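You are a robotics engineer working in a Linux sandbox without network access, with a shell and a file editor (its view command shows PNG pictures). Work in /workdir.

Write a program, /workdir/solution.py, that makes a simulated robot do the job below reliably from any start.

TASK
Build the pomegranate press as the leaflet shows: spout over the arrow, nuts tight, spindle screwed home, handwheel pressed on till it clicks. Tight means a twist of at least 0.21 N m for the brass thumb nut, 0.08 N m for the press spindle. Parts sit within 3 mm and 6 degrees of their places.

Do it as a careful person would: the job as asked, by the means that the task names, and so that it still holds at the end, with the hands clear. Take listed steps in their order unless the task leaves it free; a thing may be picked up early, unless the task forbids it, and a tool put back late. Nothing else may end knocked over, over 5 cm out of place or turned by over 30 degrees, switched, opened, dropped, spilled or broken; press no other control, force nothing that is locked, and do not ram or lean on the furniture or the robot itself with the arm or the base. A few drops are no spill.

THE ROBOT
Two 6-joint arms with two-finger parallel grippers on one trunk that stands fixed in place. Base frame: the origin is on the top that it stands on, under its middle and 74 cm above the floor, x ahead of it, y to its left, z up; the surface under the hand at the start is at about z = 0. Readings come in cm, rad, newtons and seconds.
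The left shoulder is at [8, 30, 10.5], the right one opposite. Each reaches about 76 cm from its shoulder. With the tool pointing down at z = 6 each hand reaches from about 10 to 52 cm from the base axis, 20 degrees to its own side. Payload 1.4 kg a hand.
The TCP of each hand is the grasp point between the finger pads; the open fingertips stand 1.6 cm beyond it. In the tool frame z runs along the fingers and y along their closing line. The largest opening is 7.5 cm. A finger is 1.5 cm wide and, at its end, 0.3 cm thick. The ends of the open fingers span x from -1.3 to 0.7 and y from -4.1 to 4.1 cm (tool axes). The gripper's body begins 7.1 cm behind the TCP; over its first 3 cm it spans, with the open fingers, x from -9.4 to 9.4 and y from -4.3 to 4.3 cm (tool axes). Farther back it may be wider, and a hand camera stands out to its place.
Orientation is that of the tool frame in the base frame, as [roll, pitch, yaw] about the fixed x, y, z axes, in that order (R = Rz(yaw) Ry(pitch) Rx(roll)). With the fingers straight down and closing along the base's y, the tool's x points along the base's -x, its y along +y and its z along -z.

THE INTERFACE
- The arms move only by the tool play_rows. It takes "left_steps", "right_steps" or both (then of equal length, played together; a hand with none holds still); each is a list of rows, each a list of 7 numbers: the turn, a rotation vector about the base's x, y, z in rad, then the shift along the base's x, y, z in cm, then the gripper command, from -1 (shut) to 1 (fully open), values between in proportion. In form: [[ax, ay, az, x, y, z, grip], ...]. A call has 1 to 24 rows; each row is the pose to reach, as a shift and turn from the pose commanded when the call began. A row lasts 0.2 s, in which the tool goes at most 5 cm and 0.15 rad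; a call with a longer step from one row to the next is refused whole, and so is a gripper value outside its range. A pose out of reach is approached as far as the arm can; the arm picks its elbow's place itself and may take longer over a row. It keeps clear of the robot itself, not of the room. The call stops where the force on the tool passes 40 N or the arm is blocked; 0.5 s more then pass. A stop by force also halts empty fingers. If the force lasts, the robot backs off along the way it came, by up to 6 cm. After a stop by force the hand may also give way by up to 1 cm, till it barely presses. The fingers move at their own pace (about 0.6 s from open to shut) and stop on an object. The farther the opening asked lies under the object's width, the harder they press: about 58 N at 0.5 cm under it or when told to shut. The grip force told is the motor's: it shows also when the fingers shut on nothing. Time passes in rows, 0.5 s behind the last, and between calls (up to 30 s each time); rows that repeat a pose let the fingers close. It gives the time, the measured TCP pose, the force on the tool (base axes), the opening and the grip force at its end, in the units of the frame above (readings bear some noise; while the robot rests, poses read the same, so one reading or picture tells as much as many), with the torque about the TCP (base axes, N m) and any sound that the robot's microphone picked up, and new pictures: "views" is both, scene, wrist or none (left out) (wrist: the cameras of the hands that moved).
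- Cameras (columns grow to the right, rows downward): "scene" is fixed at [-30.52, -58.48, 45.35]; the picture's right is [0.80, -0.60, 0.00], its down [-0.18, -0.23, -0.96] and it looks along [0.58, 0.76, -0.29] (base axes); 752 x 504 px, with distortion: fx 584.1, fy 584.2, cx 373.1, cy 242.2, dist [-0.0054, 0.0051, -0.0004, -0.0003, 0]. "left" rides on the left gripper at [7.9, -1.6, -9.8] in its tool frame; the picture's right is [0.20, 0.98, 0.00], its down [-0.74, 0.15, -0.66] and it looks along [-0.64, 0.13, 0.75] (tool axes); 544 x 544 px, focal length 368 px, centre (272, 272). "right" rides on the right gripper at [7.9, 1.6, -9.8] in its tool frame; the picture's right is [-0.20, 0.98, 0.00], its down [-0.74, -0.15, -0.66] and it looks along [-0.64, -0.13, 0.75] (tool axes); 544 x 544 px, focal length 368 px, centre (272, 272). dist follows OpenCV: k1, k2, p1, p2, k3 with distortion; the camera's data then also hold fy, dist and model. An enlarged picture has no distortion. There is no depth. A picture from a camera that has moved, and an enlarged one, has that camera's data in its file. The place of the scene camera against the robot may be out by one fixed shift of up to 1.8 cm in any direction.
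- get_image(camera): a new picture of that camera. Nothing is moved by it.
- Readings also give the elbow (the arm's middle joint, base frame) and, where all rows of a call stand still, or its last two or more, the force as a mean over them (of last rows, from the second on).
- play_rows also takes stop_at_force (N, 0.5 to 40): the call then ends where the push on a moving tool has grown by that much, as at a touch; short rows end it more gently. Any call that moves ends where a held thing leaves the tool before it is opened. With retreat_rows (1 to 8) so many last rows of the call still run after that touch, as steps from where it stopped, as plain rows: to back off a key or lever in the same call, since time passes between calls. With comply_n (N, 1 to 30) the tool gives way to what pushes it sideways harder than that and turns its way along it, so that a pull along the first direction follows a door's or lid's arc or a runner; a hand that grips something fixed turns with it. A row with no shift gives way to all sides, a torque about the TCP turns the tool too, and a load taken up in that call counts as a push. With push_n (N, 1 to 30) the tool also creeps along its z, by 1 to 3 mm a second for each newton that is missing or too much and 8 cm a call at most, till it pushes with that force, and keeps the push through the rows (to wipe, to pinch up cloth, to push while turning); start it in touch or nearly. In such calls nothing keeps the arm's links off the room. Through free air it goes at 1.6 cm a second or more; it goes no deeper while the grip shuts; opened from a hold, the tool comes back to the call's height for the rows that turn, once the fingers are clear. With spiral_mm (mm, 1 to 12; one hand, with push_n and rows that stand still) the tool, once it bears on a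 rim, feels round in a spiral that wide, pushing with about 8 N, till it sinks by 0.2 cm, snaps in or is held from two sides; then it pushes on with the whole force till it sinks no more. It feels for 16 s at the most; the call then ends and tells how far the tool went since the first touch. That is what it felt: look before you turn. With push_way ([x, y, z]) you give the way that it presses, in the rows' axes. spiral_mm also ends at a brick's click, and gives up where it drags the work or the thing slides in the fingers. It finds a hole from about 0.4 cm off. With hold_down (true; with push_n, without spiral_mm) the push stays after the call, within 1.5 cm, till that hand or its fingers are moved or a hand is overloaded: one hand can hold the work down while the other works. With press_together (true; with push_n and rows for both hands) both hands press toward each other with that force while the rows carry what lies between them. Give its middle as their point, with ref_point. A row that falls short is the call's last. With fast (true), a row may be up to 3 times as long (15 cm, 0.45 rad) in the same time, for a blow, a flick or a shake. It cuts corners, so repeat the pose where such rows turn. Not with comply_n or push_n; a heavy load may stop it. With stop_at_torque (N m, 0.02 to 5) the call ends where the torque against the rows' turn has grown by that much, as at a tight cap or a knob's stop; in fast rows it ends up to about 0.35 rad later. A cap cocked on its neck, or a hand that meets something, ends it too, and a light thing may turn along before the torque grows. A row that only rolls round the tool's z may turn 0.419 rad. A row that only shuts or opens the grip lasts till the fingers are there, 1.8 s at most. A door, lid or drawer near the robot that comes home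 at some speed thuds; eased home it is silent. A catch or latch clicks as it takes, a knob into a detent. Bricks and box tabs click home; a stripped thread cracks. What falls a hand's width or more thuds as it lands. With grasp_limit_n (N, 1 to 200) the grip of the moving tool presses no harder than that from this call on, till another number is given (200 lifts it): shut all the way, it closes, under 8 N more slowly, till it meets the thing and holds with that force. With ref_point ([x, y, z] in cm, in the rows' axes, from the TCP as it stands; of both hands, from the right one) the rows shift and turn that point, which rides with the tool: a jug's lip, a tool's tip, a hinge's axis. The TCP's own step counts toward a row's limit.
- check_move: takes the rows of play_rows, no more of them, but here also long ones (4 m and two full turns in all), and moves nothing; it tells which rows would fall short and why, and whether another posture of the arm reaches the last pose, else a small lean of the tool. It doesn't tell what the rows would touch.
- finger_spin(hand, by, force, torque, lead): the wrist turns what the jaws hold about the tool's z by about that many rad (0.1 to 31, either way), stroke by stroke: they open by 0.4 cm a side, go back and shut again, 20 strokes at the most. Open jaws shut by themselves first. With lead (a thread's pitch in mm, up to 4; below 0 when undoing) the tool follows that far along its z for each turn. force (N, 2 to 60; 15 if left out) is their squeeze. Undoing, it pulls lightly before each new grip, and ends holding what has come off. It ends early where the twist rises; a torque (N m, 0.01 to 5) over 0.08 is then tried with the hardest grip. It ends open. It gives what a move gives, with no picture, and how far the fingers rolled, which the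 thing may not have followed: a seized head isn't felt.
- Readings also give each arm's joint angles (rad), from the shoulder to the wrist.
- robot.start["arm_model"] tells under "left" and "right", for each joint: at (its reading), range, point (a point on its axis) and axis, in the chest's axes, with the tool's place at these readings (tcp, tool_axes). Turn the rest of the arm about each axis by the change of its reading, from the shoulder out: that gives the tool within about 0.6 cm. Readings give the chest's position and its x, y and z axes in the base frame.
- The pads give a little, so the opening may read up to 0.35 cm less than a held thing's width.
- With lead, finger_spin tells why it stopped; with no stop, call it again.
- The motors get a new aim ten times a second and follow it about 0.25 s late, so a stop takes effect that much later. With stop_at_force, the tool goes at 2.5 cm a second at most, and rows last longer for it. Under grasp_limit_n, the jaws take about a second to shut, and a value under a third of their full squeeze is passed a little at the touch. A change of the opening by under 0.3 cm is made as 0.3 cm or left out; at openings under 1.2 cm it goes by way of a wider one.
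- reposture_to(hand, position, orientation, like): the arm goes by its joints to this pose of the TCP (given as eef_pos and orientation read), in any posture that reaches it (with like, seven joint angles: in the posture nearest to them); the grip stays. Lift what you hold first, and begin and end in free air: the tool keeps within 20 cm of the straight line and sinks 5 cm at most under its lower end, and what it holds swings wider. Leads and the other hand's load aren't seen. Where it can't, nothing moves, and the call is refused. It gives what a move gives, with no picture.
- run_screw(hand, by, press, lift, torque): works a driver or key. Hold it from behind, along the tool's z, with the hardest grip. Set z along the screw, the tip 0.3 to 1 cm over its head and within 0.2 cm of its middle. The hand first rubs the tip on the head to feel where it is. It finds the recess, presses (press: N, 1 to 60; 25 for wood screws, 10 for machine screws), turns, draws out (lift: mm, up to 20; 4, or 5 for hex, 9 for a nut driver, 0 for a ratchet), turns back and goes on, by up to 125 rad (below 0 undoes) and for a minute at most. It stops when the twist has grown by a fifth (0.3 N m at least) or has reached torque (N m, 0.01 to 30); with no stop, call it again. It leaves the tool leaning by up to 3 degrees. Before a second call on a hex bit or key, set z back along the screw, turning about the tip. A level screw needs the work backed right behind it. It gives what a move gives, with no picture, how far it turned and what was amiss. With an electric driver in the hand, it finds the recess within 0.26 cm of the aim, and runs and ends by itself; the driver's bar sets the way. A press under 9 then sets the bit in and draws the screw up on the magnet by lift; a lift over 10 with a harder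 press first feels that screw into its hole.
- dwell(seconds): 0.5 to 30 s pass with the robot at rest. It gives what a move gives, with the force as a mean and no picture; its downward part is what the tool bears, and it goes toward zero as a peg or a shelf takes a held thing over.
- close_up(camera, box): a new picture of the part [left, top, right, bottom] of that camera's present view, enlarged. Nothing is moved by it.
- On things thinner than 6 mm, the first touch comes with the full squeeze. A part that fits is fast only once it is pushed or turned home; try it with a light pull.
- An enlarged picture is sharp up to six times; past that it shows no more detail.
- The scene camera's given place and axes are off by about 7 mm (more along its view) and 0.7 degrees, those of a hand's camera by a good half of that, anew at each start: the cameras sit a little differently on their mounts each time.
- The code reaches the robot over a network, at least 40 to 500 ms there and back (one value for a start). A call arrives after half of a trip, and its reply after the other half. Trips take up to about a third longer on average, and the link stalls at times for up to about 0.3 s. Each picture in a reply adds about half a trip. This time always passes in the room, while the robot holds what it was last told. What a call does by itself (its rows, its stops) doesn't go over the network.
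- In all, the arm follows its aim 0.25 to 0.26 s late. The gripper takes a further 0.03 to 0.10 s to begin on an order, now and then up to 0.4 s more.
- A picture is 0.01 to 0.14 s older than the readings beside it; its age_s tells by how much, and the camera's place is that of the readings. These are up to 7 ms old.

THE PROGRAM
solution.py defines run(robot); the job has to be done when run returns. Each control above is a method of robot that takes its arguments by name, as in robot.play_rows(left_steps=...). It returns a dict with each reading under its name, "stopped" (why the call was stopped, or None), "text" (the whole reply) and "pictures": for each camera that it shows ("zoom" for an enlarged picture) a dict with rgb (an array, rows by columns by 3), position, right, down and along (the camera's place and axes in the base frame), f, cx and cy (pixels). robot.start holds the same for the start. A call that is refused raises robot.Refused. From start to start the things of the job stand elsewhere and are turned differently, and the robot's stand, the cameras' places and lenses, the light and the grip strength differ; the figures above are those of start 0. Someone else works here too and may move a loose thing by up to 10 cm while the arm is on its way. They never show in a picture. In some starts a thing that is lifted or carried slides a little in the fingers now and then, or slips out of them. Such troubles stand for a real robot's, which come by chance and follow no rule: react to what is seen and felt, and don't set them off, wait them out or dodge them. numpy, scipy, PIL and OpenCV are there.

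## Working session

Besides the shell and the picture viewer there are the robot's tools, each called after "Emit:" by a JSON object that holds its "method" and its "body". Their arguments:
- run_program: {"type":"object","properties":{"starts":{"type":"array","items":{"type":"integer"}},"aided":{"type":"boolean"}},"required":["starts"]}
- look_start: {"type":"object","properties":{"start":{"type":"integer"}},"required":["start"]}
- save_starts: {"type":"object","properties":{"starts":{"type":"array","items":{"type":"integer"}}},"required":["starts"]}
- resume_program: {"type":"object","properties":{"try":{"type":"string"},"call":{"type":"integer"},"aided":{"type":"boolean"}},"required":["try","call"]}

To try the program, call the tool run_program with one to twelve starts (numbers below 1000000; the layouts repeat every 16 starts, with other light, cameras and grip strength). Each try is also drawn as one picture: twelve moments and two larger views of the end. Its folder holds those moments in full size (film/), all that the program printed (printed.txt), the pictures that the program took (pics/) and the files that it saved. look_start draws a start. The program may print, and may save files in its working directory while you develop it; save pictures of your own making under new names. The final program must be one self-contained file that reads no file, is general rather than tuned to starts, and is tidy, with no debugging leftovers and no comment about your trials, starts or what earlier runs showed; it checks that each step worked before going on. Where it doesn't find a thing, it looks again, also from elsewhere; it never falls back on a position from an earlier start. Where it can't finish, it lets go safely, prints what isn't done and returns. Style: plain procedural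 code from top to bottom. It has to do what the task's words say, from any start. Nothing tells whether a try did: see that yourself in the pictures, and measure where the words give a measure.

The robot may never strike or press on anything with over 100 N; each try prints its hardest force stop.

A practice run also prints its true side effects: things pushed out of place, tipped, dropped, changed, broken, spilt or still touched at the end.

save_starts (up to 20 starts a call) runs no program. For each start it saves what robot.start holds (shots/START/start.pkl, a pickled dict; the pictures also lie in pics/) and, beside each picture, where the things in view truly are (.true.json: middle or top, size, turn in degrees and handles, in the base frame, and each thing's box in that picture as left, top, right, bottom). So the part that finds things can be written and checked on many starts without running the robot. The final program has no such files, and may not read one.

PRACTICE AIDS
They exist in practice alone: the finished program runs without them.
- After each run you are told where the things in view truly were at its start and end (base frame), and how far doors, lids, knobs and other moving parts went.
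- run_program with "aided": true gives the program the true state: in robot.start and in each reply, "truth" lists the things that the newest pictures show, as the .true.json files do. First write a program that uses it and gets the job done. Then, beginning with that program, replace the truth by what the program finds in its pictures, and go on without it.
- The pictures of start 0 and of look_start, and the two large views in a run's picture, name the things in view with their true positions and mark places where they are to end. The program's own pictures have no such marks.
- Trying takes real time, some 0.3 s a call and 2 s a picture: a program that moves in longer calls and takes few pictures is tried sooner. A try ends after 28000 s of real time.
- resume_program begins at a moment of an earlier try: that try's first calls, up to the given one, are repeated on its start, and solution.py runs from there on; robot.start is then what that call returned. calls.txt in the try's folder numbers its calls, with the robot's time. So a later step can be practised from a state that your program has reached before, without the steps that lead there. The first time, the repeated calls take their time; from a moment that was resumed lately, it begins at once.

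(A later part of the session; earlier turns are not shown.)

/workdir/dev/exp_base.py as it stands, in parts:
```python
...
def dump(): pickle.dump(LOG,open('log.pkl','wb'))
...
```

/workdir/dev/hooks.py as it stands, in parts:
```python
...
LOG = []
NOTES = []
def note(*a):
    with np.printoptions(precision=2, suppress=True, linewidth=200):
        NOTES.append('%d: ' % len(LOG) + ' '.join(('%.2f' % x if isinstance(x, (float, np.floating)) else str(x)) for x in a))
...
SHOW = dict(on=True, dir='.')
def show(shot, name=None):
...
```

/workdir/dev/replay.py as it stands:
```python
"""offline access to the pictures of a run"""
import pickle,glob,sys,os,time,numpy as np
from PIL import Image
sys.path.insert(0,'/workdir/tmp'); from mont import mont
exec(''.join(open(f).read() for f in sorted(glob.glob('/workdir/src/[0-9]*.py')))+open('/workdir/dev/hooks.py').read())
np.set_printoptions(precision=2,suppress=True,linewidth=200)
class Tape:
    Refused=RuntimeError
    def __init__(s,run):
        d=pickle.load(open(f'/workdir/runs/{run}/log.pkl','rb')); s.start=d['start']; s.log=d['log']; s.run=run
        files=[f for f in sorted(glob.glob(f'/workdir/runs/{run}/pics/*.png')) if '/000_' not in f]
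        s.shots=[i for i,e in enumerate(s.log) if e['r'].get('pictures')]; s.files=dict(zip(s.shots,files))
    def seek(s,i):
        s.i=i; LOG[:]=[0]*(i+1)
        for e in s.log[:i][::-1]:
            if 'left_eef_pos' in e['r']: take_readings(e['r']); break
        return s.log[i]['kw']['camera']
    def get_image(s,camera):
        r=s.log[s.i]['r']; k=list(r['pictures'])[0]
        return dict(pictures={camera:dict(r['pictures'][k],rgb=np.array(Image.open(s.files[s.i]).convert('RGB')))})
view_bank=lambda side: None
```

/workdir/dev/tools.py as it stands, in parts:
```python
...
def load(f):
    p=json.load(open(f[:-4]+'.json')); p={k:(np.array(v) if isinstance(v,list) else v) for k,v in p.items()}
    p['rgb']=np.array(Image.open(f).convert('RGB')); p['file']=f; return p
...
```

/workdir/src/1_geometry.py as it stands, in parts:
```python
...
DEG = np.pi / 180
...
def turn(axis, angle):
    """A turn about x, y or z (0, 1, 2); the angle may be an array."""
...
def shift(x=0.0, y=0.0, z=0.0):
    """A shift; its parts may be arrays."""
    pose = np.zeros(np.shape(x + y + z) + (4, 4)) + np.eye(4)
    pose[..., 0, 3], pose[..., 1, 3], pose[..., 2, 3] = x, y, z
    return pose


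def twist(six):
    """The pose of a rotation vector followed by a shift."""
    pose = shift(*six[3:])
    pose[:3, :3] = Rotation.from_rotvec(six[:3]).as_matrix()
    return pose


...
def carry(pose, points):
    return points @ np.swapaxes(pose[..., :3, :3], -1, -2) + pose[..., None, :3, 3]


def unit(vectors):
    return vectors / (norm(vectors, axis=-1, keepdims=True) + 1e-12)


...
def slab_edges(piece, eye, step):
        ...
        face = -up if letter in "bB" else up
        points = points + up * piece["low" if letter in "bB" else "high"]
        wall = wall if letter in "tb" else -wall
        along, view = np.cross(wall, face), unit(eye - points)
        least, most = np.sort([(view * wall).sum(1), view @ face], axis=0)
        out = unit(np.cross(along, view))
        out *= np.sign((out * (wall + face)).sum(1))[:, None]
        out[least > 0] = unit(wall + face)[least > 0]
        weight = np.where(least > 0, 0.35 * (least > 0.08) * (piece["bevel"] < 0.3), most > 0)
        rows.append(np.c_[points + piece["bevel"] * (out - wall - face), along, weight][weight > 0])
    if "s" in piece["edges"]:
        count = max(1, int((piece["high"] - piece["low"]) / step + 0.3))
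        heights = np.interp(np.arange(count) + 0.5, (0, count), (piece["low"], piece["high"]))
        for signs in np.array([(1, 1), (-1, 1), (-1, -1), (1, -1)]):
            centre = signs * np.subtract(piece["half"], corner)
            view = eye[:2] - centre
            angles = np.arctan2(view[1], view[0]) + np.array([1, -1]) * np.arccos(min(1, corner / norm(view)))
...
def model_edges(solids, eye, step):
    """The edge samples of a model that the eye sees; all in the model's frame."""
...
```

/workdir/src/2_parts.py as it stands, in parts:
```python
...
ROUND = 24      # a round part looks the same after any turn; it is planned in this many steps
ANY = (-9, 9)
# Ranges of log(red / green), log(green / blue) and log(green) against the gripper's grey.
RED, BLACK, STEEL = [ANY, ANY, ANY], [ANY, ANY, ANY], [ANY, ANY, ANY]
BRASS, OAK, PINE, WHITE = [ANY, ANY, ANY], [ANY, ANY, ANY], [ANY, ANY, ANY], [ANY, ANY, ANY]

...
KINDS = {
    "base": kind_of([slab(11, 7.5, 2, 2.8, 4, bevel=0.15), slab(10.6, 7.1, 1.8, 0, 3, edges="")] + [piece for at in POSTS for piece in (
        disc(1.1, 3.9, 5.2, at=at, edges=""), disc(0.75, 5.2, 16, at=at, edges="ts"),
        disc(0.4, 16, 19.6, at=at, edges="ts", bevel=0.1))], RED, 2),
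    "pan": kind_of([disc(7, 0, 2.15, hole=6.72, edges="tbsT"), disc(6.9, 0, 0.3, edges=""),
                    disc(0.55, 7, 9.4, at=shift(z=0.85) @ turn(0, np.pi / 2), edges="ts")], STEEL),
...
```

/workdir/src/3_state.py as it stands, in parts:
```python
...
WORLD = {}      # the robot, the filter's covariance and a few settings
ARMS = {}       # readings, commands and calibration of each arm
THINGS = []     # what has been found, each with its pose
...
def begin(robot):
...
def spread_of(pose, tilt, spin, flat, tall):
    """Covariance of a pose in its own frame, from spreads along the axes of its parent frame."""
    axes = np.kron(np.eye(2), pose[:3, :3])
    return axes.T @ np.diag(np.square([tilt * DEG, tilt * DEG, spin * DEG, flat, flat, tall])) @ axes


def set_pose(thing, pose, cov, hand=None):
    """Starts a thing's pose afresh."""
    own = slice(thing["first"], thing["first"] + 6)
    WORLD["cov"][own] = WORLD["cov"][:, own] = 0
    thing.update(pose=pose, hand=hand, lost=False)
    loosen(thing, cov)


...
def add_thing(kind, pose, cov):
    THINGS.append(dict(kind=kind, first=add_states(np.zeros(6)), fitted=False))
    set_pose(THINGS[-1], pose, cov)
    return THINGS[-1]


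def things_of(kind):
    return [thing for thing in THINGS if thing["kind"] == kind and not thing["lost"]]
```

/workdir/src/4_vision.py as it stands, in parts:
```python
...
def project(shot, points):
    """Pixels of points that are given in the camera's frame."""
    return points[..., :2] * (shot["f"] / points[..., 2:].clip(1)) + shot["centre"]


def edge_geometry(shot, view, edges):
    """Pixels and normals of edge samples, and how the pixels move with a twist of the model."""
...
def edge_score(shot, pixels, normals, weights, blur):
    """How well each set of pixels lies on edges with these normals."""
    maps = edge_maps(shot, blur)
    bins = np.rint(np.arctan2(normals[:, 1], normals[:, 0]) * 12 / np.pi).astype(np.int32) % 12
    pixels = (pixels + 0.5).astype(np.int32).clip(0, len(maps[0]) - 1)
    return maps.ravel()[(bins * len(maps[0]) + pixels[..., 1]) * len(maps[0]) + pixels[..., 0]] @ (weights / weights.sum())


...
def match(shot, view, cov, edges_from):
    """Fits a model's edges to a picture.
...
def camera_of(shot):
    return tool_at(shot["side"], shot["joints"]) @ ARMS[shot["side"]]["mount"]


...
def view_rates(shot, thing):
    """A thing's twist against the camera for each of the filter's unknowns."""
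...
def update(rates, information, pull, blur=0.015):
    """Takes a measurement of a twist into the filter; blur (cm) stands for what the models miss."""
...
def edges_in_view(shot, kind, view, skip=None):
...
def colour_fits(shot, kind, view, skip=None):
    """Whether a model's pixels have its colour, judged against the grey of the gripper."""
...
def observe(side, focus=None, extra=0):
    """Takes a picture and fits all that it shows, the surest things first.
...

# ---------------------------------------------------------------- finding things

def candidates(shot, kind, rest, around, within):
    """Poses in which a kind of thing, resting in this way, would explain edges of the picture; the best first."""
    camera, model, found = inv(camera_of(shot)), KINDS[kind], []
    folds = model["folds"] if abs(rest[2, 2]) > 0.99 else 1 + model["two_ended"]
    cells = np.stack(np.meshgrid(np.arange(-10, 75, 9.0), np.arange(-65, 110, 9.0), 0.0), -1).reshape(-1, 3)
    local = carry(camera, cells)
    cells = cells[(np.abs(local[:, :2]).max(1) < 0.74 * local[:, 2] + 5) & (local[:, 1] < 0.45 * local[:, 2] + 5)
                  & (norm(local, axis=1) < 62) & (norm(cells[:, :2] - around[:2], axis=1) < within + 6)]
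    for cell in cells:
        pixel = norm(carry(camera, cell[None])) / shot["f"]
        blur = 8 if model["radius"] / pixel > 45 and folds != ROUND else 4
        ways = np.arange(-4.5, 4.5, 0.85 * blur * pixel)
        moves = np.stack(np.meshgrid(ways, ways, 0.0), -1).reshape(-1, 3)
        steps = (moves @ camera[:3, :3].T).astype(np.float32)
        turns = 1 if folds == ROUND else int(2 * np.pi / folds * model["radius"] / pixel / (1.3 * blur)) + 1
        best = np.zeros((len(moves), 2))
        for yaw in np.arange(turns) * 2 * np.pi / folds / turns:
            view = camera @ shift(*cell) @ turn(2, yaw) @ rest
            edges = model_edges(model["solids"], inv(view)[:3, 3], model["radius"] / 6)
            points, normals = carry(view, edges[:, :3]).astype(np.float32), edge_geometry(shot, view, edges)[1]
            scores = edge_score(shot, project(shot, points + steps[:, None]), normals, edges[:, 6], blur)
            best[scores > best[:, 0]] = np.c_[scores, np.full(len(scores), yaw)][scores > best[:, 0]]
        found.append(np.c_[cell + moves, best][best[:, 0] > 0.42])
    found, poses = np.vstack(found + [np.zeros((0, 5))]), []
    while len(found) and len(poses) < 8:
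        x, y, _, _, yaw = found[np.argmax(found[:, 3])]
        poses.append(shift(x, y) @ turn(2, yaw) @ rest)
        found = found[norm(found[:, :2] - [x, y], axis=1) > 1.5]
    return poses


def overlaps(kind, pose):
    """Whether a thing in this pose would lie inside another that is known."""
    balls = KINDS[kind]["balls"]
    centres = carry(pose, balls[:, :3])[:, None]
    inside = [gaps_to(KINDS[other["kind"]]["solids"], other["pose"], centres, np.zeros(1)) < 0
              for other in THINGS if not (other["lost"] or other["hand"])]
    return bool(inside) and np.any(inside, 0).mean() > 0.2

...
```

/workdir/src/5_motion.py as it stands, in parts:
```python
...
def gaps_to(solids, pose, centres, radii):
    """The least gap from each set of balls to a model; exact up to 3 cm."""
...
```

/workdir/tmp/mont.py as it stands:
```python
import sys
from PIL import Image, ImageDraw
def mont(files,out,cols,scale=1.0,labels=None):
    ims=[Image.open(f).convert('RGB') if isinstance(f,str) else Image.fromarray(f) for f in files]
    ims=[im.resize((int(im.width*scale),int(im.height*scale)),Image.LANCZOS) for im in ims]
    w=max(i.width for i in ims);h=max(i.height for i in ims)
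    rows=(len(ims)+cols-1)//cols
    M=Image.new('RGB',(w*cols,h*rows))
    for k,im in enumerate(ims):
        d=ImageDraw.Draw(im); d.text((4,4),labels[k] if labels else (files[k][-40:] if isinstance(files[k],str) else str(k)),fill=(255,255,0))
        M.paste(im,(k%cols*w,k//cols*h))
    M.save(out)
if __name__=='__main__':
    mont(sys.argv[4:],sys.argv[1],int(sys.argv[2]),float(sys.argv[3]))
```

```bash
cd /workdir && python - <<'EOF'
s=open('src/1_geometry.py').read()
s=s.replace('''weight = np.where(least > 0, 0.35 * (least > 0.08) * (piece["bevel"] < 0.3), most > 0)''','''crease = 0.35 * (least > 0.08) if letter in "tb" else 0.7
        weight = np.where(least > 0, crease * (piece["bevel"] < 0.3), most > 0)''')
open('src/1_geometry.py','w').write(s)
s=open('src/4_vision.py').read()
i=s.index('# ---------------------------------------------------------------- finding things')
s=s[:i]+'''# ---------------------------------------------------------------- finding things

def candidates(shot, kind, rest, around, within):
    """Poses in which a kind of thing, resting in this way, would explain edges of the picture; the best first."""
    camera, model, found = inv(camera_of(shot)), KINDS[kind], [np.zeros((0, 5))]
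    folds = model["folds"] if abs(rest[2, 2]) > 0.99 else 1
    cells = np.stack(np.meshgrid(np.arange(-10, 75, 9.0), np.arange(-65, 110, 9.0), 0.0), -1).reshape(-1, 3)
    local = carry(camera, cells + [0, 0, model["middle"][2] / 2])
    cells = cells[(np.abs(local[:, :2]).max(1) < 0.74 * local[:, 2] + 4) & (local[:, 1] < 0.45 * local[:, 2] + 4)
                  & (norm(local, axis=1) < 62) & (norm(cells[:, :2] - around[:2], axis=1) < within + 6)]
    from_above = model_edges(model["solids"], inv(rest) @ [0.01, 0.02, 60, 1] @ np.eye(4, 3), model["radius"] / 6)
    for cell in cells:
        pixel = norm(carry(camera, cell[None])) / shot["f"]
        blur = 8 if model["radius"] / pixel > 45 else 4
        ways = np.arange(-4.5, 4.5, 0.85 * blur * pixel)
        moves = np.stack(np.meshgrid(ways, ways, 0.0), -1).reshape(-1, 3)
        steps = (moves @ camera[:3, :3].T).astype(np.float32)
        turns = 1 if folds == ROUND or kind == "pan" else int(2 * np.pi / folds * model["radius"] / pixel / (1.5 * blur)) + 1
        yaws, scores = np.arange(turns) * 2 * np.pi / folds / turns, []
        for view in camera @ shift(*cell) @ turn(2, yaws) @ rest:
            edges = model_edges(model["solids"], inv(view)[:3, 3], model["radius"] / 6) if turns == 1 else from_above
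            points, normals = carry(view, edges[:, :3]).astype(np.float32), edge_geometry(shot, view, edges)[1]
            scores.append(edge_score(shot, project(shot, points + steps[:, None]), normals, edges[:, 6], blur))
        found.append(np.c_[cell + moves, np.max(scores, 0), yaws[np.argmax(scores, 0)]][np.max(scores, 0) > 0.4])
    found, poses = np.vstack(found), []
    while len(found) and len(poses) < 40:
        x, y, _, _, yaw = found[np.argmax(found[:, 3])]
        poses.append(shift(x, y) @ turn(2, yaw) @ rest)
        found = found[norm(found[:, :2] - [x, y], axis=1) > 1.3]
    return poses


def overlaps(kind, pose):
    """Whether a thing in this pose would lie inside another that is known."""
    centres = carry(pose, KINDS[kind]["balls"][:, :3])[:, None]
    inside = [gaps_to(KINDS[other["kind"]]["solids"], other["pose"], centres, np.zeros(1)) < 0
              for other in THINGS if not (other["lost"] or other["hand"])]
    return bool(inside) and np.any(inside, 0).mean() > 0.15


def best_yaw(shot, kind, pose):
    """Turns a pose about the upright through its origin to where the picture shows most of its edges."""
    poses = shift(*pose[:3, 3]) @ turn(2, np.arange(0, 360, 4 if kind == "pan" else 180) * DEG) @ shift(*-pose[:3, 3]) @ pose
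    scores = []
    for view in inv(camera_of(shot)) @ poses:
        edges = model_edges(KINDS[kind]["solids"], inv(view)[:3, 3], 0.4)
        scores.append(edge_score(shot, *edge_geometry(shot, view, edges)[:2], edges[:, 6], 2))
    return poses[np.argmax(scores)]


def try_pose(shot, thing, pose):
    """Fits a thing near a guessed pose.  Gives the merit of the fit, the pose found and the fit."""
    kind, model = thing["kind"], KINDS[thing["kind"]]
    set_pose(thing, pose, spread_of(pose, 1.5 if abs(pose[2, 2]) < 0.99 else 0, 30, 5, model["perch"]))
    thing["lost"] = True
    rates, view = view_rates(shot, thing), inv(camera_of(shot)) @ pose
    cov = rates @ WORLD["cov"] @ rates.T
    drift = np.vstack([np.cross(np.eye(3), model["middle"]), np.eye(3)])
    sight = np.cross(unit(inv(view)[:3, 3] - model["middle"]), drift).T
    pinned = np.vstack([sight / 0.4, np.r_[pose[2, :3], 0, 0, 0] * model["radius"] / 0.6])
    cov = cov - cov @ pinned.T @ inv(np.eye(4) + pinned @ cov @ pinned.T) @ pinned @ cov
    fit = match(shot, view, cov, lambda view: edges_in_view(shot, kind, view))
    if not fit or not colour_fits(shot, kind, view @ twist(fit["twist"])) or overlaps(kind, pose @ twist(fit["twist"])):
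        return 0, pose, fit
    whole = model_edges(model["solids"], inv(view)[:3, 3], min(5.5 * norm(view[:3, 3]) / shot["f"], model["radius"] / 7))
    merit = fit["share"] - 0.4 * max(0, 0.8 - fit["count"] / whole[:, 6].sum()) - 2 / fit["count"] - 0.003 * fit["surprise"] ** 2
    CANDS.append((len(LOG), kind, pose @ twist(fit["twist"]), merit, fit["share"], fit["count"], WORLD["colour"]))  #DBG
    return merit, pose, fit


def detect(shot, kind, rests, around=np.zeros(2), within=200):
    """Looks for a thing of a kind that is not known yet; gives the new thing or None."""
    thing = next((thing for thing in THINGS if thing["kind"] == kind and thing["lost"]), None)
    thing = thing or add_thing(kind, np.eye(4), np.zeros((6, 6)))
    thing["lost"], camera, tried = True, inv(camera_of(shot)), [(0, None, None)]
    for rest in rests:
        poses = [pose for pose in candidates(shot, kind, rest, around, within) if colour_fits(shot, kind, camera @ pose)]
        tried += [try_pose(shot, thing, pose) for pose in poses[:3]]
    merit, pose, fit = max(tried, key=lambda one: one[0])
    if merit > 0.4 and KINDS[kind]["folds"] == 1:
        again = try_pose(shot, thing, best_yaw(shot, kind, pose @ twist(fit["twist"])))
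        merit, pose, fit = max([(merit, pose, fit), again], key=lambda one: one[0])
    if merit < KINDS[kind]["share"] + 0.15:
        return None
    set_pose(thing, pose, spread_of(pose, 1.5 if abs(pose[2, 2]) < 0.99 else 0, 30, 5, KINDS[kind]["perch"]))
    update(view_rates(shot, thing), fit["information"], fit["pull"])
    shot.setdefault("fits", []).append((kind, True, fit))  #DBG
    return thing
'''
open('src/4_vision.py','w').write(s)
s=open('dev/hooks.py').read()
s=s.replace('NOTES = []','NOTES = []\nCANDS = []')
open('dev/hooks.py','w').write(s)
s=open('src/2_parts.py').read()
s=s.replace('RED, BLACK, STEEL = [ANY, ANY, ANY], [ANY, ANY, ANY], [ANY, ANY, ANY]','RED, BLACK, STEEL = [(0.5, 9), (-9, 0.3), ANY], [(-0.3, 0.3), (-0.3, 0.4), (-9, 0.7)], [(-0.3, 0.3), (-0.4, 0.4), (0, 9)]')
s=s.replace('BRASS, OAK, PINE, WHITE = [ANY, ANY, ANY], [ANY, ANY, ANY], [ANY, ANY, ANY], [ANY, ANY, ANY]','BRASS, OAK, PINE, WHITE = [ANY, (0.7, 9), ANY], [(0.2, 9), (0.2, 9), ANY], [(0, 0.7), (0.15, 0.9), (0, 9)], [(-0.2, 0.3), (-0.2, 0.3), (0.5, 9)]')
open('src/2_parts.py','w').write(s)
EOF
cat > tmp/t.py <<'EOF'
import os; os.environ['OPENBLAS_NUM_THREADS']='1'
exec(open('/workdir/dev/replay.py').read()); cv2.setNumThreads(1)
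run=sys.argv[1]; tape=Tape(run); begin(tape); SHOW['dir']='/workdir/tmp/v/'+run; os.system(f'rm -rf {SHOW["dir"]}; mkdir -p {SHOW["dir"]}')
R=lambda k:KINDS[k]['rests']
WANT={'base':(1,R('base')),'leaflet':(1,R('base')),'housing':(1,R('base')),'full rack':(1,R('base')),'bar':(1,R('base')),'pan':(1,R('base')),'floor':(1,R('base')),'hoop':(1,R('base')),'full block':(1,R('base')),'plunger':(1,R('base')),'wheel':(1,R('base')),'nut':(2,R('nut')[:2]+[shift(z=1.75)]),'spindle':(1,R('spindle')[1:])}
T={}
for i in tape.shots:
    t=time.time(); side=tape.seek(i); shot=observe(side); t1=time.time()
    if i>6:
      for kind,(n,rests) in WANT.items():
        t2=time.time()
        while len(things_of(kind))<n and detect(shot,kind,rests): note('FOUND',kind)
        T[kind]=T.get(kind,0)+time.time()-t2
      show(shot)
    note('time',t1-t,time.time()-t1,ARMS[side]['offsets']/DEG)
open(SHOW['dir']+'/notes.txt','w').write('\n'.join(NOTES))
pickle.dump((CANDS,[(t['kind'],t['pose']) for t in THINGS if not t['lost']]),open(SHOW['dir']+'/c.pkl','wb'))
print(run,'%.0fs'%sum(T.values()),'; '.join('%s %.1f %.1f %.1f a%.0f%s'%(t['kind'].split()[-1],*t['pose'][:3,3],np.degrees(np.arctan2(t['pose'][1,0],t['pose'][0,0])),' L' if t['pose'][2,2]<0.9 else '') for t in THINGS if not t['lost']),'MISSING',[k for k,(n,_) in WANT.items() if len(things_of(k))<n])
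if len(sys.argv)>2: print({k:round(v,1) for k,v in T.items()})
EOF
python tmp/t.py 008_start0 v & python tmp/t.py 010_start22 v; wait
```

```text
008_start0 41s base 29.7 28.5 -0.0 a91; leaflet 55.6 5.0 -0.0 a75; housing 43.7 -22.2 -0.0 a2; rack 24.3 4.1 0.0 a80; bar 42.3 29.0 0.0 a92; pan 11.4 55.3 0.0 a-2; floor 42.8 49.5 0.0 a19; hoop 39.9 9.9 0.0 a0; block 41.0 -4.3 0.1 a1; plunger 37.8 63.0 -0.0 a0; wheel 50.4 65.4 -0.0 a0; nut 47.1 6.1 -0.0 a0; nut 14.7 3.7 -0.2 a0; spindle 61.3 1.5 0.4 a-37 L MISSING []
{'base': 1.0, 'leaflet': 1.2, 'housing': 3.5, 'full rack': 5.2, 'bar': 0.6, 'pan': 1.0, 'floor': 0.5, 'hoop': 0.2, 'full block': 5.8, 'plunger': 0.3, 'wheel': 0.4, 'nut': 7.8, 'spindle': 13.8}
010_start22 45s base 30.5 27.9 -0.0 a90; leaflet 57.4 68.8 0.0 a180; rack 18.7 4.8 0.0 a98; bar 43.7 28.0 0.0 a100; pan 21.4 50.6 0.0 a-12; floor 43.6 48.7 0.0 a8; hoop 43.5 7.7 -0.0 a0; block 40.4 -7.4 0.0 a1; plunger 35.2 62.3 0.0 a0; wheel 57.3 62.9 -0.0 a0; nut 42.1 5.4 -0.1 a0; nut 45.9 11.9 1.6 a0; spindle 65.7 -5.1 0.3 a-80 L MISSING ['housing']
{'base': 1.0, 'leaflet': 3.3, 'housing': 4.0, 'full rack': 4.9, 'bar': 0.6, 'pan': 1.3, 'floor': 0.4, 'hoop': 0.2, 'full block': 6.5, 'plunger': 0.4, 'wheel': 0.3, 'nut': 8.0, 'spindle': 13.6}
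```

```bash
cd /workdir && ls runs | grep -E '^(008|010)' | grep -vE 'start(0|22)$' | xargs -P2 -n1 python tmp/t.py | sort; python tmp/mont.py tmp/a.png 4 0.6 tmp/v/008_start0/v00*.jpg
```

```text
008_start2 57s base 30.2 7.5 -0.0 a89; leaflet 53.2 4.1 -0.0 a-92; bar 47.0 9.5 -0.0 a92; floor 45.0 28.3 0.0 a10; hoop 38.2 -13.6 -0.0 a0; block 43.3 -27.0 0.1 a6; plunger 44.7 41.6 -0.0 a0; wheel 59.3 39.3 0.0 a0; nut 43.8 -2.4 -0.0 a0; nut 47.8 -18.3 -0.5 a0 MISSING ['housing', 'full rack', 'pan', 'spindle']
008_start8 34s base 27.4 52.6 -0.0 a89; leaflet 36.3 99.4 -0.0 a-1; housing 39.4 1.3 -0.0 a-1; bar 42.4 53.5 0.0 a94; pan 6.3 62.8 0.2 a157; floor 41.6 72.4 0.0 a20; hoop 35.7 33.9 -0.0 a0; block 37.7 19.4 0.1 a-0; plunger 40.9 87.2 0.0 a0; wheel 58.1 86.1 -0.0 a0; nut 36.6 11.6 -0.9 a0; nut 38.6 54.3 -0.0 a0; spindle 56.3 61.5 0.7 a-34 L MISSING ['full rack']
010_start17 34s base 29.3 27.8 -0.0 a90; leaflet 51.6 27.7 0.0 a-90; rack 16.6 1.8 0.0 a84; bar 43.6 29.2 0.0 a81; pan 11.6 47.5 0.0 a-99; floor 43.9 48.2 0.0 a28; hoop 43.4 7.7 0.0 a0; block 35.4 -5.2 0.0 a-6; plunger 31.6 58.1 -0.0 a0; wheel 56.2 60.5 -0.0 a0; nut 16.3 15.5 -0.1 a0; nut 24.6 -13.3 -0.0 a0; spindle 56.3 -3.4 0.5 a-155 L MISSING ['housing']
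010_start19 41s base 29.2 28.4 -0.0 a91; leaflet 51.7 24.9 -0.0 a-89; housing 42.6 -22.6 -0.0 a1; rack 16.9 5.0 0.0 a71; bar 46.1 29.1 -0.0 a86; pan 27.6 52.4 0.2 a-109; floor 44.0 48.6 0.0 a37; hoop 33.4 8.4 -0.0 a0; block 40.3 -4.5 0.1 a1; plunger 44.8 62.0 0.0 a0; wheel 59.5 58.3 -0.0 a0; nut 30.7 -12.1 0.2 a0; nut 52.7 -2.4 -0.1 a0 MISSING ['spindle']
010_start21 39s leaflet 36.5 69.4 -0.1 a-179; housing 44.5 -22.7 -0.0 a0; rack 19.1 5.4 0.0 a100; bar 43.4 27.2 0.0 a97; pan 29.1 49.0 0.6 a12; floor 44.6 48.4 0.0 a24; hoop 43.1 6.7 -0.0 a0; block 49.3 -6.0 0.0 a9; plunger 42.4 62.9 0.0 a0; wheel 64.7 61.3 -0.0 a0; nut 47.4 22.9 -0.5 a0; nut 19.4 -10.8 -0.0 a0; spindle 28.0 -9.8 0.6 a165 L MISSING ['base']
010_start23 35s base 29.1 27.9 -0.0 a90; leaflet 51.0 19.7 -0.0 a-90; rack 24.7 5.1 0.0 a88; bar 43.5 29.3 -0.0 a82; pan 12.2 51.5 0.1 a-115; floor 40.3 49.9 -0.0 a16; hoop 37.6 8.0 -0.0 a0; block 43.7 -8.7 0.1 a-6; plunger 37.9 62.3 0.0 a0; wheel 54.2 57.1 0.0 a0; nut 16.4 -5.7 -0.2 a0; spindle 13.7 -11.4 0.4 a60 L; nut 51.7 -12.2 3.0 a-130 L MISSING ['housing']
010_start25 51s base 29.6 7.6 -0.0 a89; leaflet 43.4 48.4 0.0 a179; rack 20.9 -17.4 -0.0 a90; bar 43.8 8.5 -0.0 a79; floor 42.4 28.9 0.0 a22; hoop 37.5 -13.1 -0.0 a0; block 40.8 -25.7 0.0 a-5; plunger 37.4 42.8 -0.0 a0; wheel -2.3 -2.3 -0.0 a0; nut 42.7 -5.8 -0.1 a0; spindle 60.8 -12.2 0.7 a-145 L; nut 40.4 4.1 1.2 a-91 L MISSING ['housing', 'pan']
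010_start26 58s base 30.9 7.6 -0.0 a89; leaflet 54.1 6.3 -0.0 a-91; rack 24.7 -16.0 0.0 a90; bar 44.9 8.2 -0.0 a103; pan 25.4 30.3 0.0 a-5; floor 44.3 27.6 0.1 a40; hoop 44.3 -13.0 0.0 a0; block 44.7 -28.2 0.1 a17; plunger 42.3 45.0 -0.0 a0; wheel 60.9 35.5 -0.0 a0; nut 13.4 -14.6 -0.1 a0; nut 15.8 -23.4 -1.0 a0 MISSING ['housing', 'spindle']
010_start27 31s base 29.2 27.7 -0.1 a90; leaflet 39.9 68.5 0.0 a-180; rack 23.8 0.9 0.0 a100; bar 44.3 28.6 -0.0 a101; pan 17.0 48.1 0.0 a-1; floor 44.3 49.6 -0.0 a8; hoop 36.6 8.6 -0.0 a0; block 42.4 -6.4 0.1 a-13; plunger 39.9 62.2 0.0 a0; wheel 58.4 57.1 0.0 a0; nut 47.7 9.0 -0.2 a0; nut 11.7 9.5 -0.1 a0; spindle 77.3 45.8 0.6 a-80 L MISSING ['housing']
010_start28 33s base 30.8 28.0 -0.0 a89; leaflet 62.6 46.7 0.0 a89; rack 24.9 3.6 0.0 a89; bar 44.2 27.0 0.0 a99; pan 18.6 54.5 0.1 a46; floor 39.5 47.9 0.0 a-3; hoop 39.7 7.6 0.0 a0; block 40.0 -5.9 0.0 a1; plunger 38.1 61.8 0.0 a0; wheel 54.4 61.5 -0.0 a0; nut 16.7 6.2 -1.0 a0; spindle 60.5 27.9 0.7 a-140 L; nut 52.4 3.3 -0.0 a0 MISSING ['housing']
010_start29 44s base 28.7 28.0 -0.0 a91; leaflet 53.8 29.6 0.8 a-90; bar 40.4 28.6 0.0 a95; floor 41.3 47.3 0.0 a35; hoop 42.2 8.5 -0.0 a0; block 34.2 -7.3 0.0 a-5; wheel 55.6 59.5 -0.0 a0; nut 44.7 18.0 -1.0 a0; nut 42.2 -4.0 1.8 a0; spindle 49.6 -3.4 0.5 a31 L MISSING ['housing', 'full rack', 'pan', 'plunger']
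010_start30 39s base 28.9 27.6 -0.0 a90; leaflet 63.4 60.1 0.0 a-158; rack 21.6 -0.6 0.0 a125; bar 43.8 29.3 0.0 a96; pan 20.7 50.3 0.1 a-117; floor 44.2 48.8 -0.0 a34; hoop 37.7 5.8 0.0 a0; block 43.2 -7.0 0.1 a1; plunger 36.0 62.3 0.0 a0; wheel 56.9 63.0 -0.0 a0; nut 42.7 16.9 -0.3 a0; nut 51.1 1.4 -0.3 a0; spindle 17.9 -16.0 0.5 a147 L MISSING ['housing']
010_start31 38s base 29.6 27.6 -0.0 a90; leaflet 51.9 31.0 0.0 a-90; housing 42.8 -23.9 0.0 a0; rack 24.1 1.1 0.0 a80; bar 44.0 27.2 -0.0 a77; floor 38.4 46.5 0.0 a11; hoop 39.8 7.6 -0.0 a0; block 42.2 -7.0 0.1 a20; plunger 30.1 59.9 0.0 a0; wheel 52.3 55.8 -0.0 a0; nut 46.7 14.7 -0.2 a0; nut 13.2 2.1 -0.1 a0; spindle 16.5 -13.4 0.6 a99 L MISSING ['pan']
```

View /workdir/tmp/a.png

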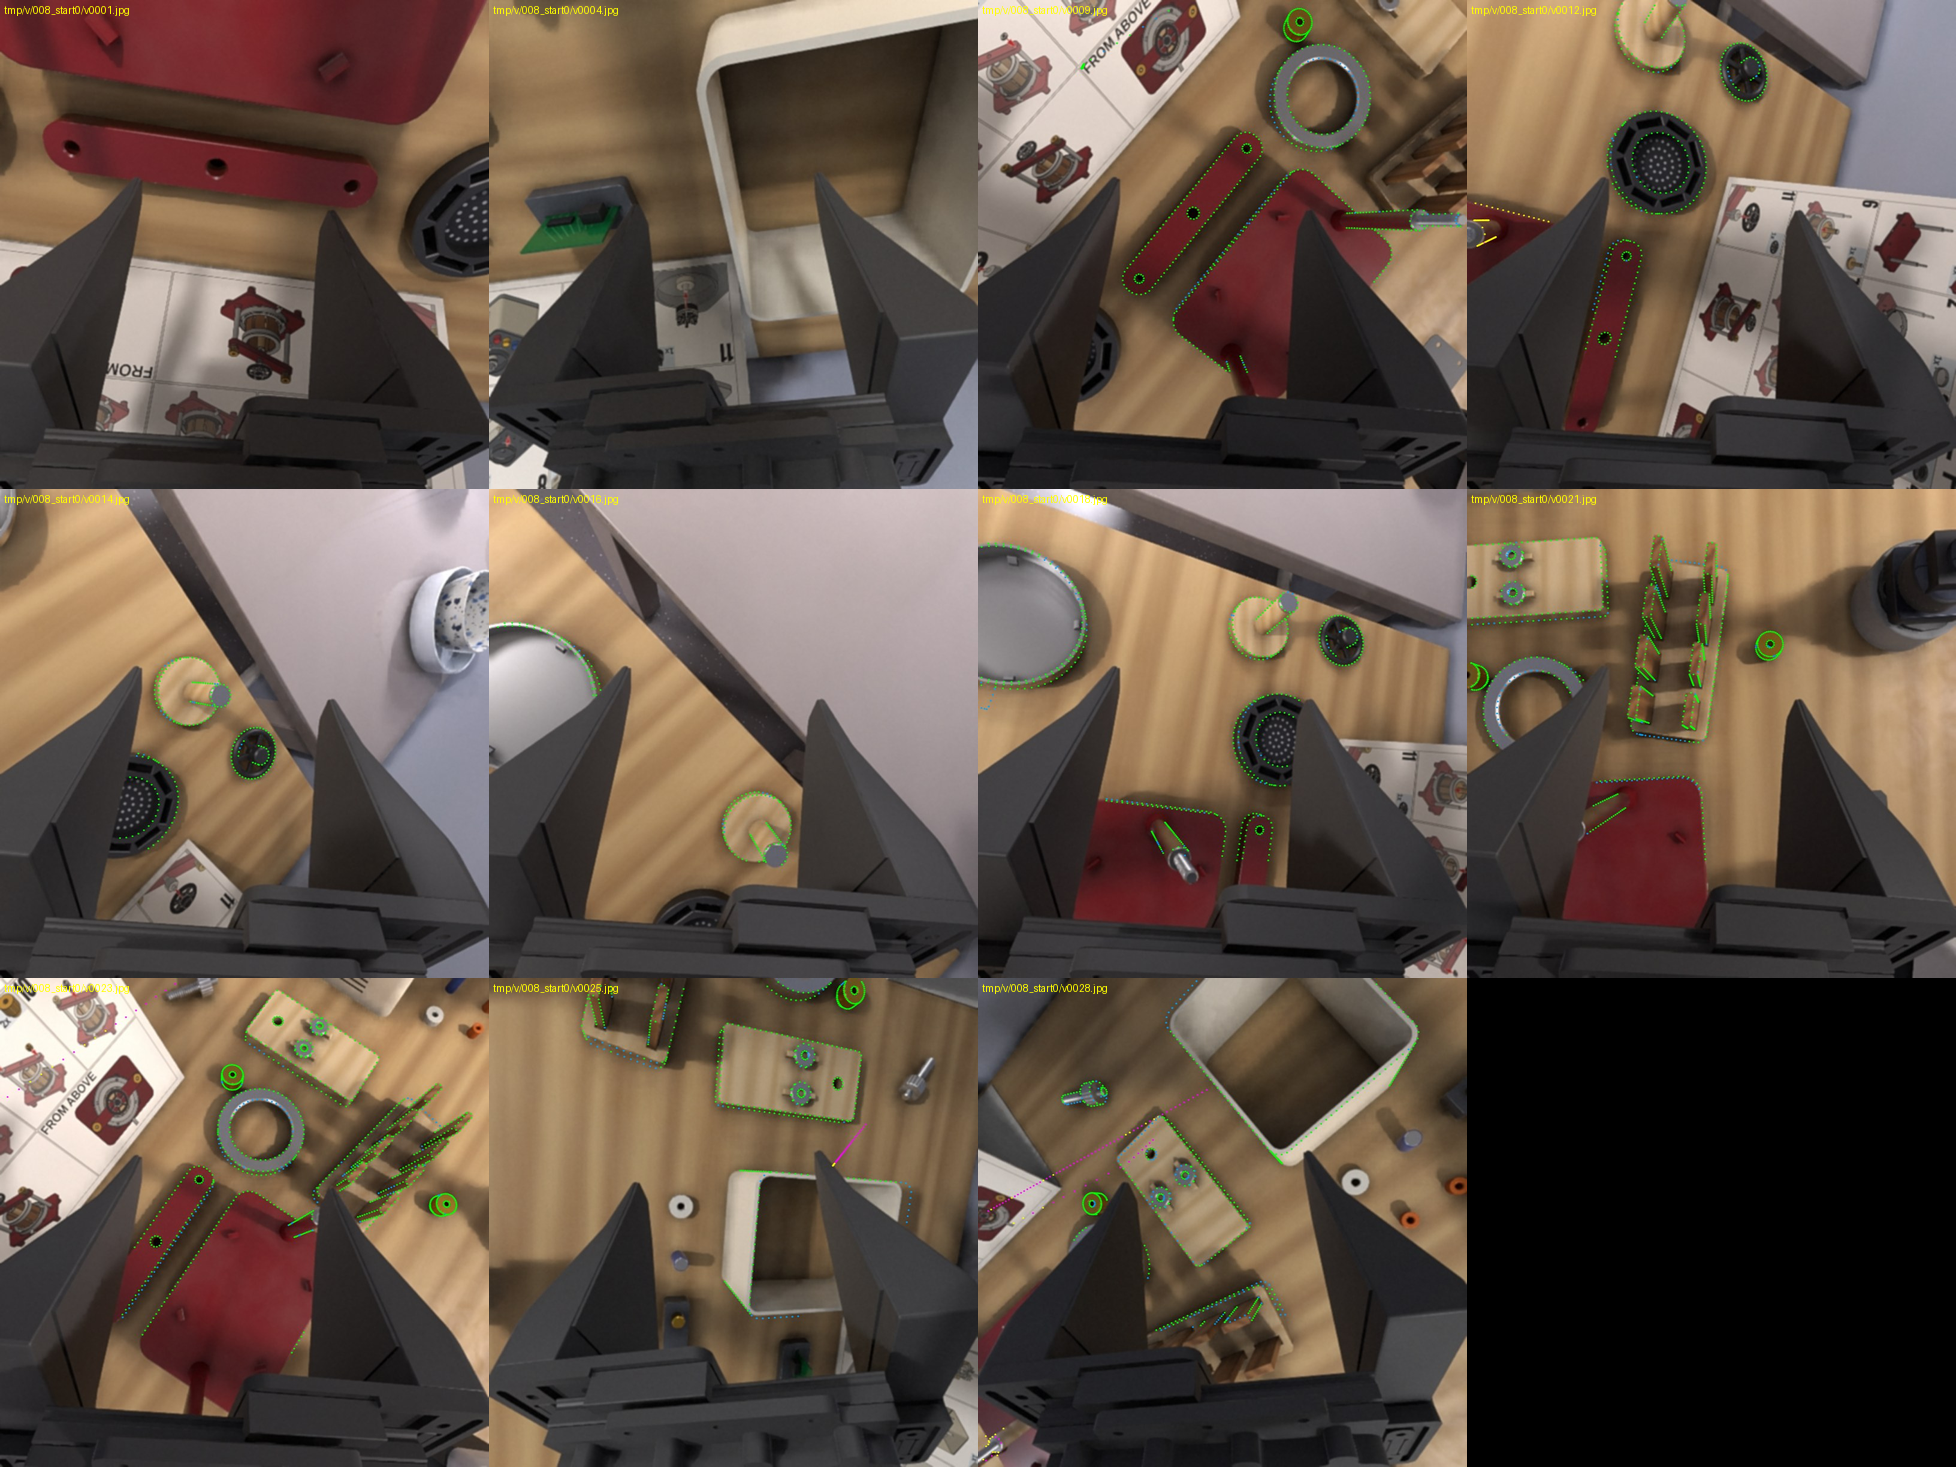

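```bash
cd /workdir && cat > dev/truth.py <<'EOF'
import pickle,glob,json,numpy as np
NAME={'juice pan':'pan','basket floor':'floor','oak stave':'stave','basket hoop':'hoop','pressing plunger':'plunger','crossbar':'bar','washer':'washer','brass thumb nut':'nut','press spindle':'spindle','handwheel':'wheel','parts board':'block','stave block':'rack','press base':'base'}
def layout_truth():
    L={k:[] for k in range(16)}
    def add(k,t):
        n=NAME.get(t['name'],t['name']); p=np.array(t.get('middle',t.get('top')))
        if not any(m==n and np.linalg.norm(p-q)<1.5 for m,q,_ in L[k]): L[k].append((n,p,t))
    for run in sorted(glob.glob('/workdir/runs/0(08|10)_*'.replace('(08|10)','[01][08]'))):
        k=int(run.split('start')[1])%16; d=pickle.load(open(run+'/log.pkl','rb'))
        for r in [d['start']]+[e['r'] for e in d['log']]:
            for t in r.get('truth') or []: add(k,t)
    for k in range(16):
        for f in glob.glob(f'/workdir/shots/{k}/pics/*.true.json'):
            j=json.load(open(f))
            for t in (j if isinstance(j,list) else j.get('things',[])): add(k,t)
    return L
if __name__=='__main__':
    L=layout_truth(); pickle.dump(L,open('/workdir/dev/layouts.pkl','wb')); print(L[0][0][2])
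    for k in L: print(k,'; '.join('%s %s'%(n,p.tolist()) for n,p,t in L[k] if n in('nut','spindle','wheel','block','base') or n not in NAME.values()))
EOF
python dev/truth.py
```

```text
Traceback (most recent call last):
  File "/workdir/dev/truth.py", line 18, in <module>
    L=layout_truth(); pickle.dump(L,open('/workdir/dev/layouts.pkl','wb')); print(L[0][0][2])
  File "/workdir/dev/truth.py", line 11, in layout_truth
    for t in r.get('truth') or []: add(k,t)
                                   ~~~^^^^^
  File "/workdir/dev/truth.py", line 7, in add
    if not any(m==n and np.linalg.norm(p-q)<1.5 for m,q,_ in L[k]): L[k].append((n,p,t))
           ~~~^^^^^^^^^^^^^^^^^^^^^^^^^^^^^^^^^^^^^^^^^^^^^^^^^^^^
  File "/workdir/dev/truth.py", line 7, in <genexpr>
    if not any(m==n and np.linalg.norm(p-q)<1.5 for m,q,_ in L[k]): L[k].append((n,p,t))
                                       ~^~
TypeError: unsupported operand type(s) for -: 'NoneType' and 'NoneType'
```

```bash
cd /workdir && python - <<'EOF'
import pickle
d=pickle.load(open('runs/010_start22/log.pkl','rb'))
for e in d['log']:
    if e['r'].get('truth'): print(e['r']['truth'][0]); break
EOF
sed -i "s/p=np.array(t.get('middle',t.get('top')))/p=np.array([v for a,v in t.items() if a.startswith(('middle','top'))][0])/" dev/truth.py; python dev/truth.py
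```

```text
{'name': 'juice pan', 'centre': [19.8, 50.5, 1.1], 'size': [14.0, 16.4, 2.2], 'yaw': -84.0, 'tilt': 0, 'foot_top_z': [0.0, 2.2]}Traceback (most recent call last):
  File "/workdir/dev/truth.py", line 18, in <module>
    L=layout_truth(); pickle.dump(L,open('/workdir/dev/layouts.pkl','wb')); print(L[0][0][2])
  File "/workdir/dev/truth.py", line 11, in layout_truth
    for t in r.get('truth') or []: add(k,t)
                                   ~~~^^^^^
  File "/workdir/dev/truth.py", line 6, in add
    n=NAME.get(t['name'],t['name']); p=np.array([v for a,v in t.items() if a.startswith(('middle','top'))][0])
                                                ~~~~~~~~~~~~~~~~~~~~~~~~~~~~~~~~~~~~~~~~~~~~~~~~~~~~~~~~~~^^^
IndexError: list index out of range
```

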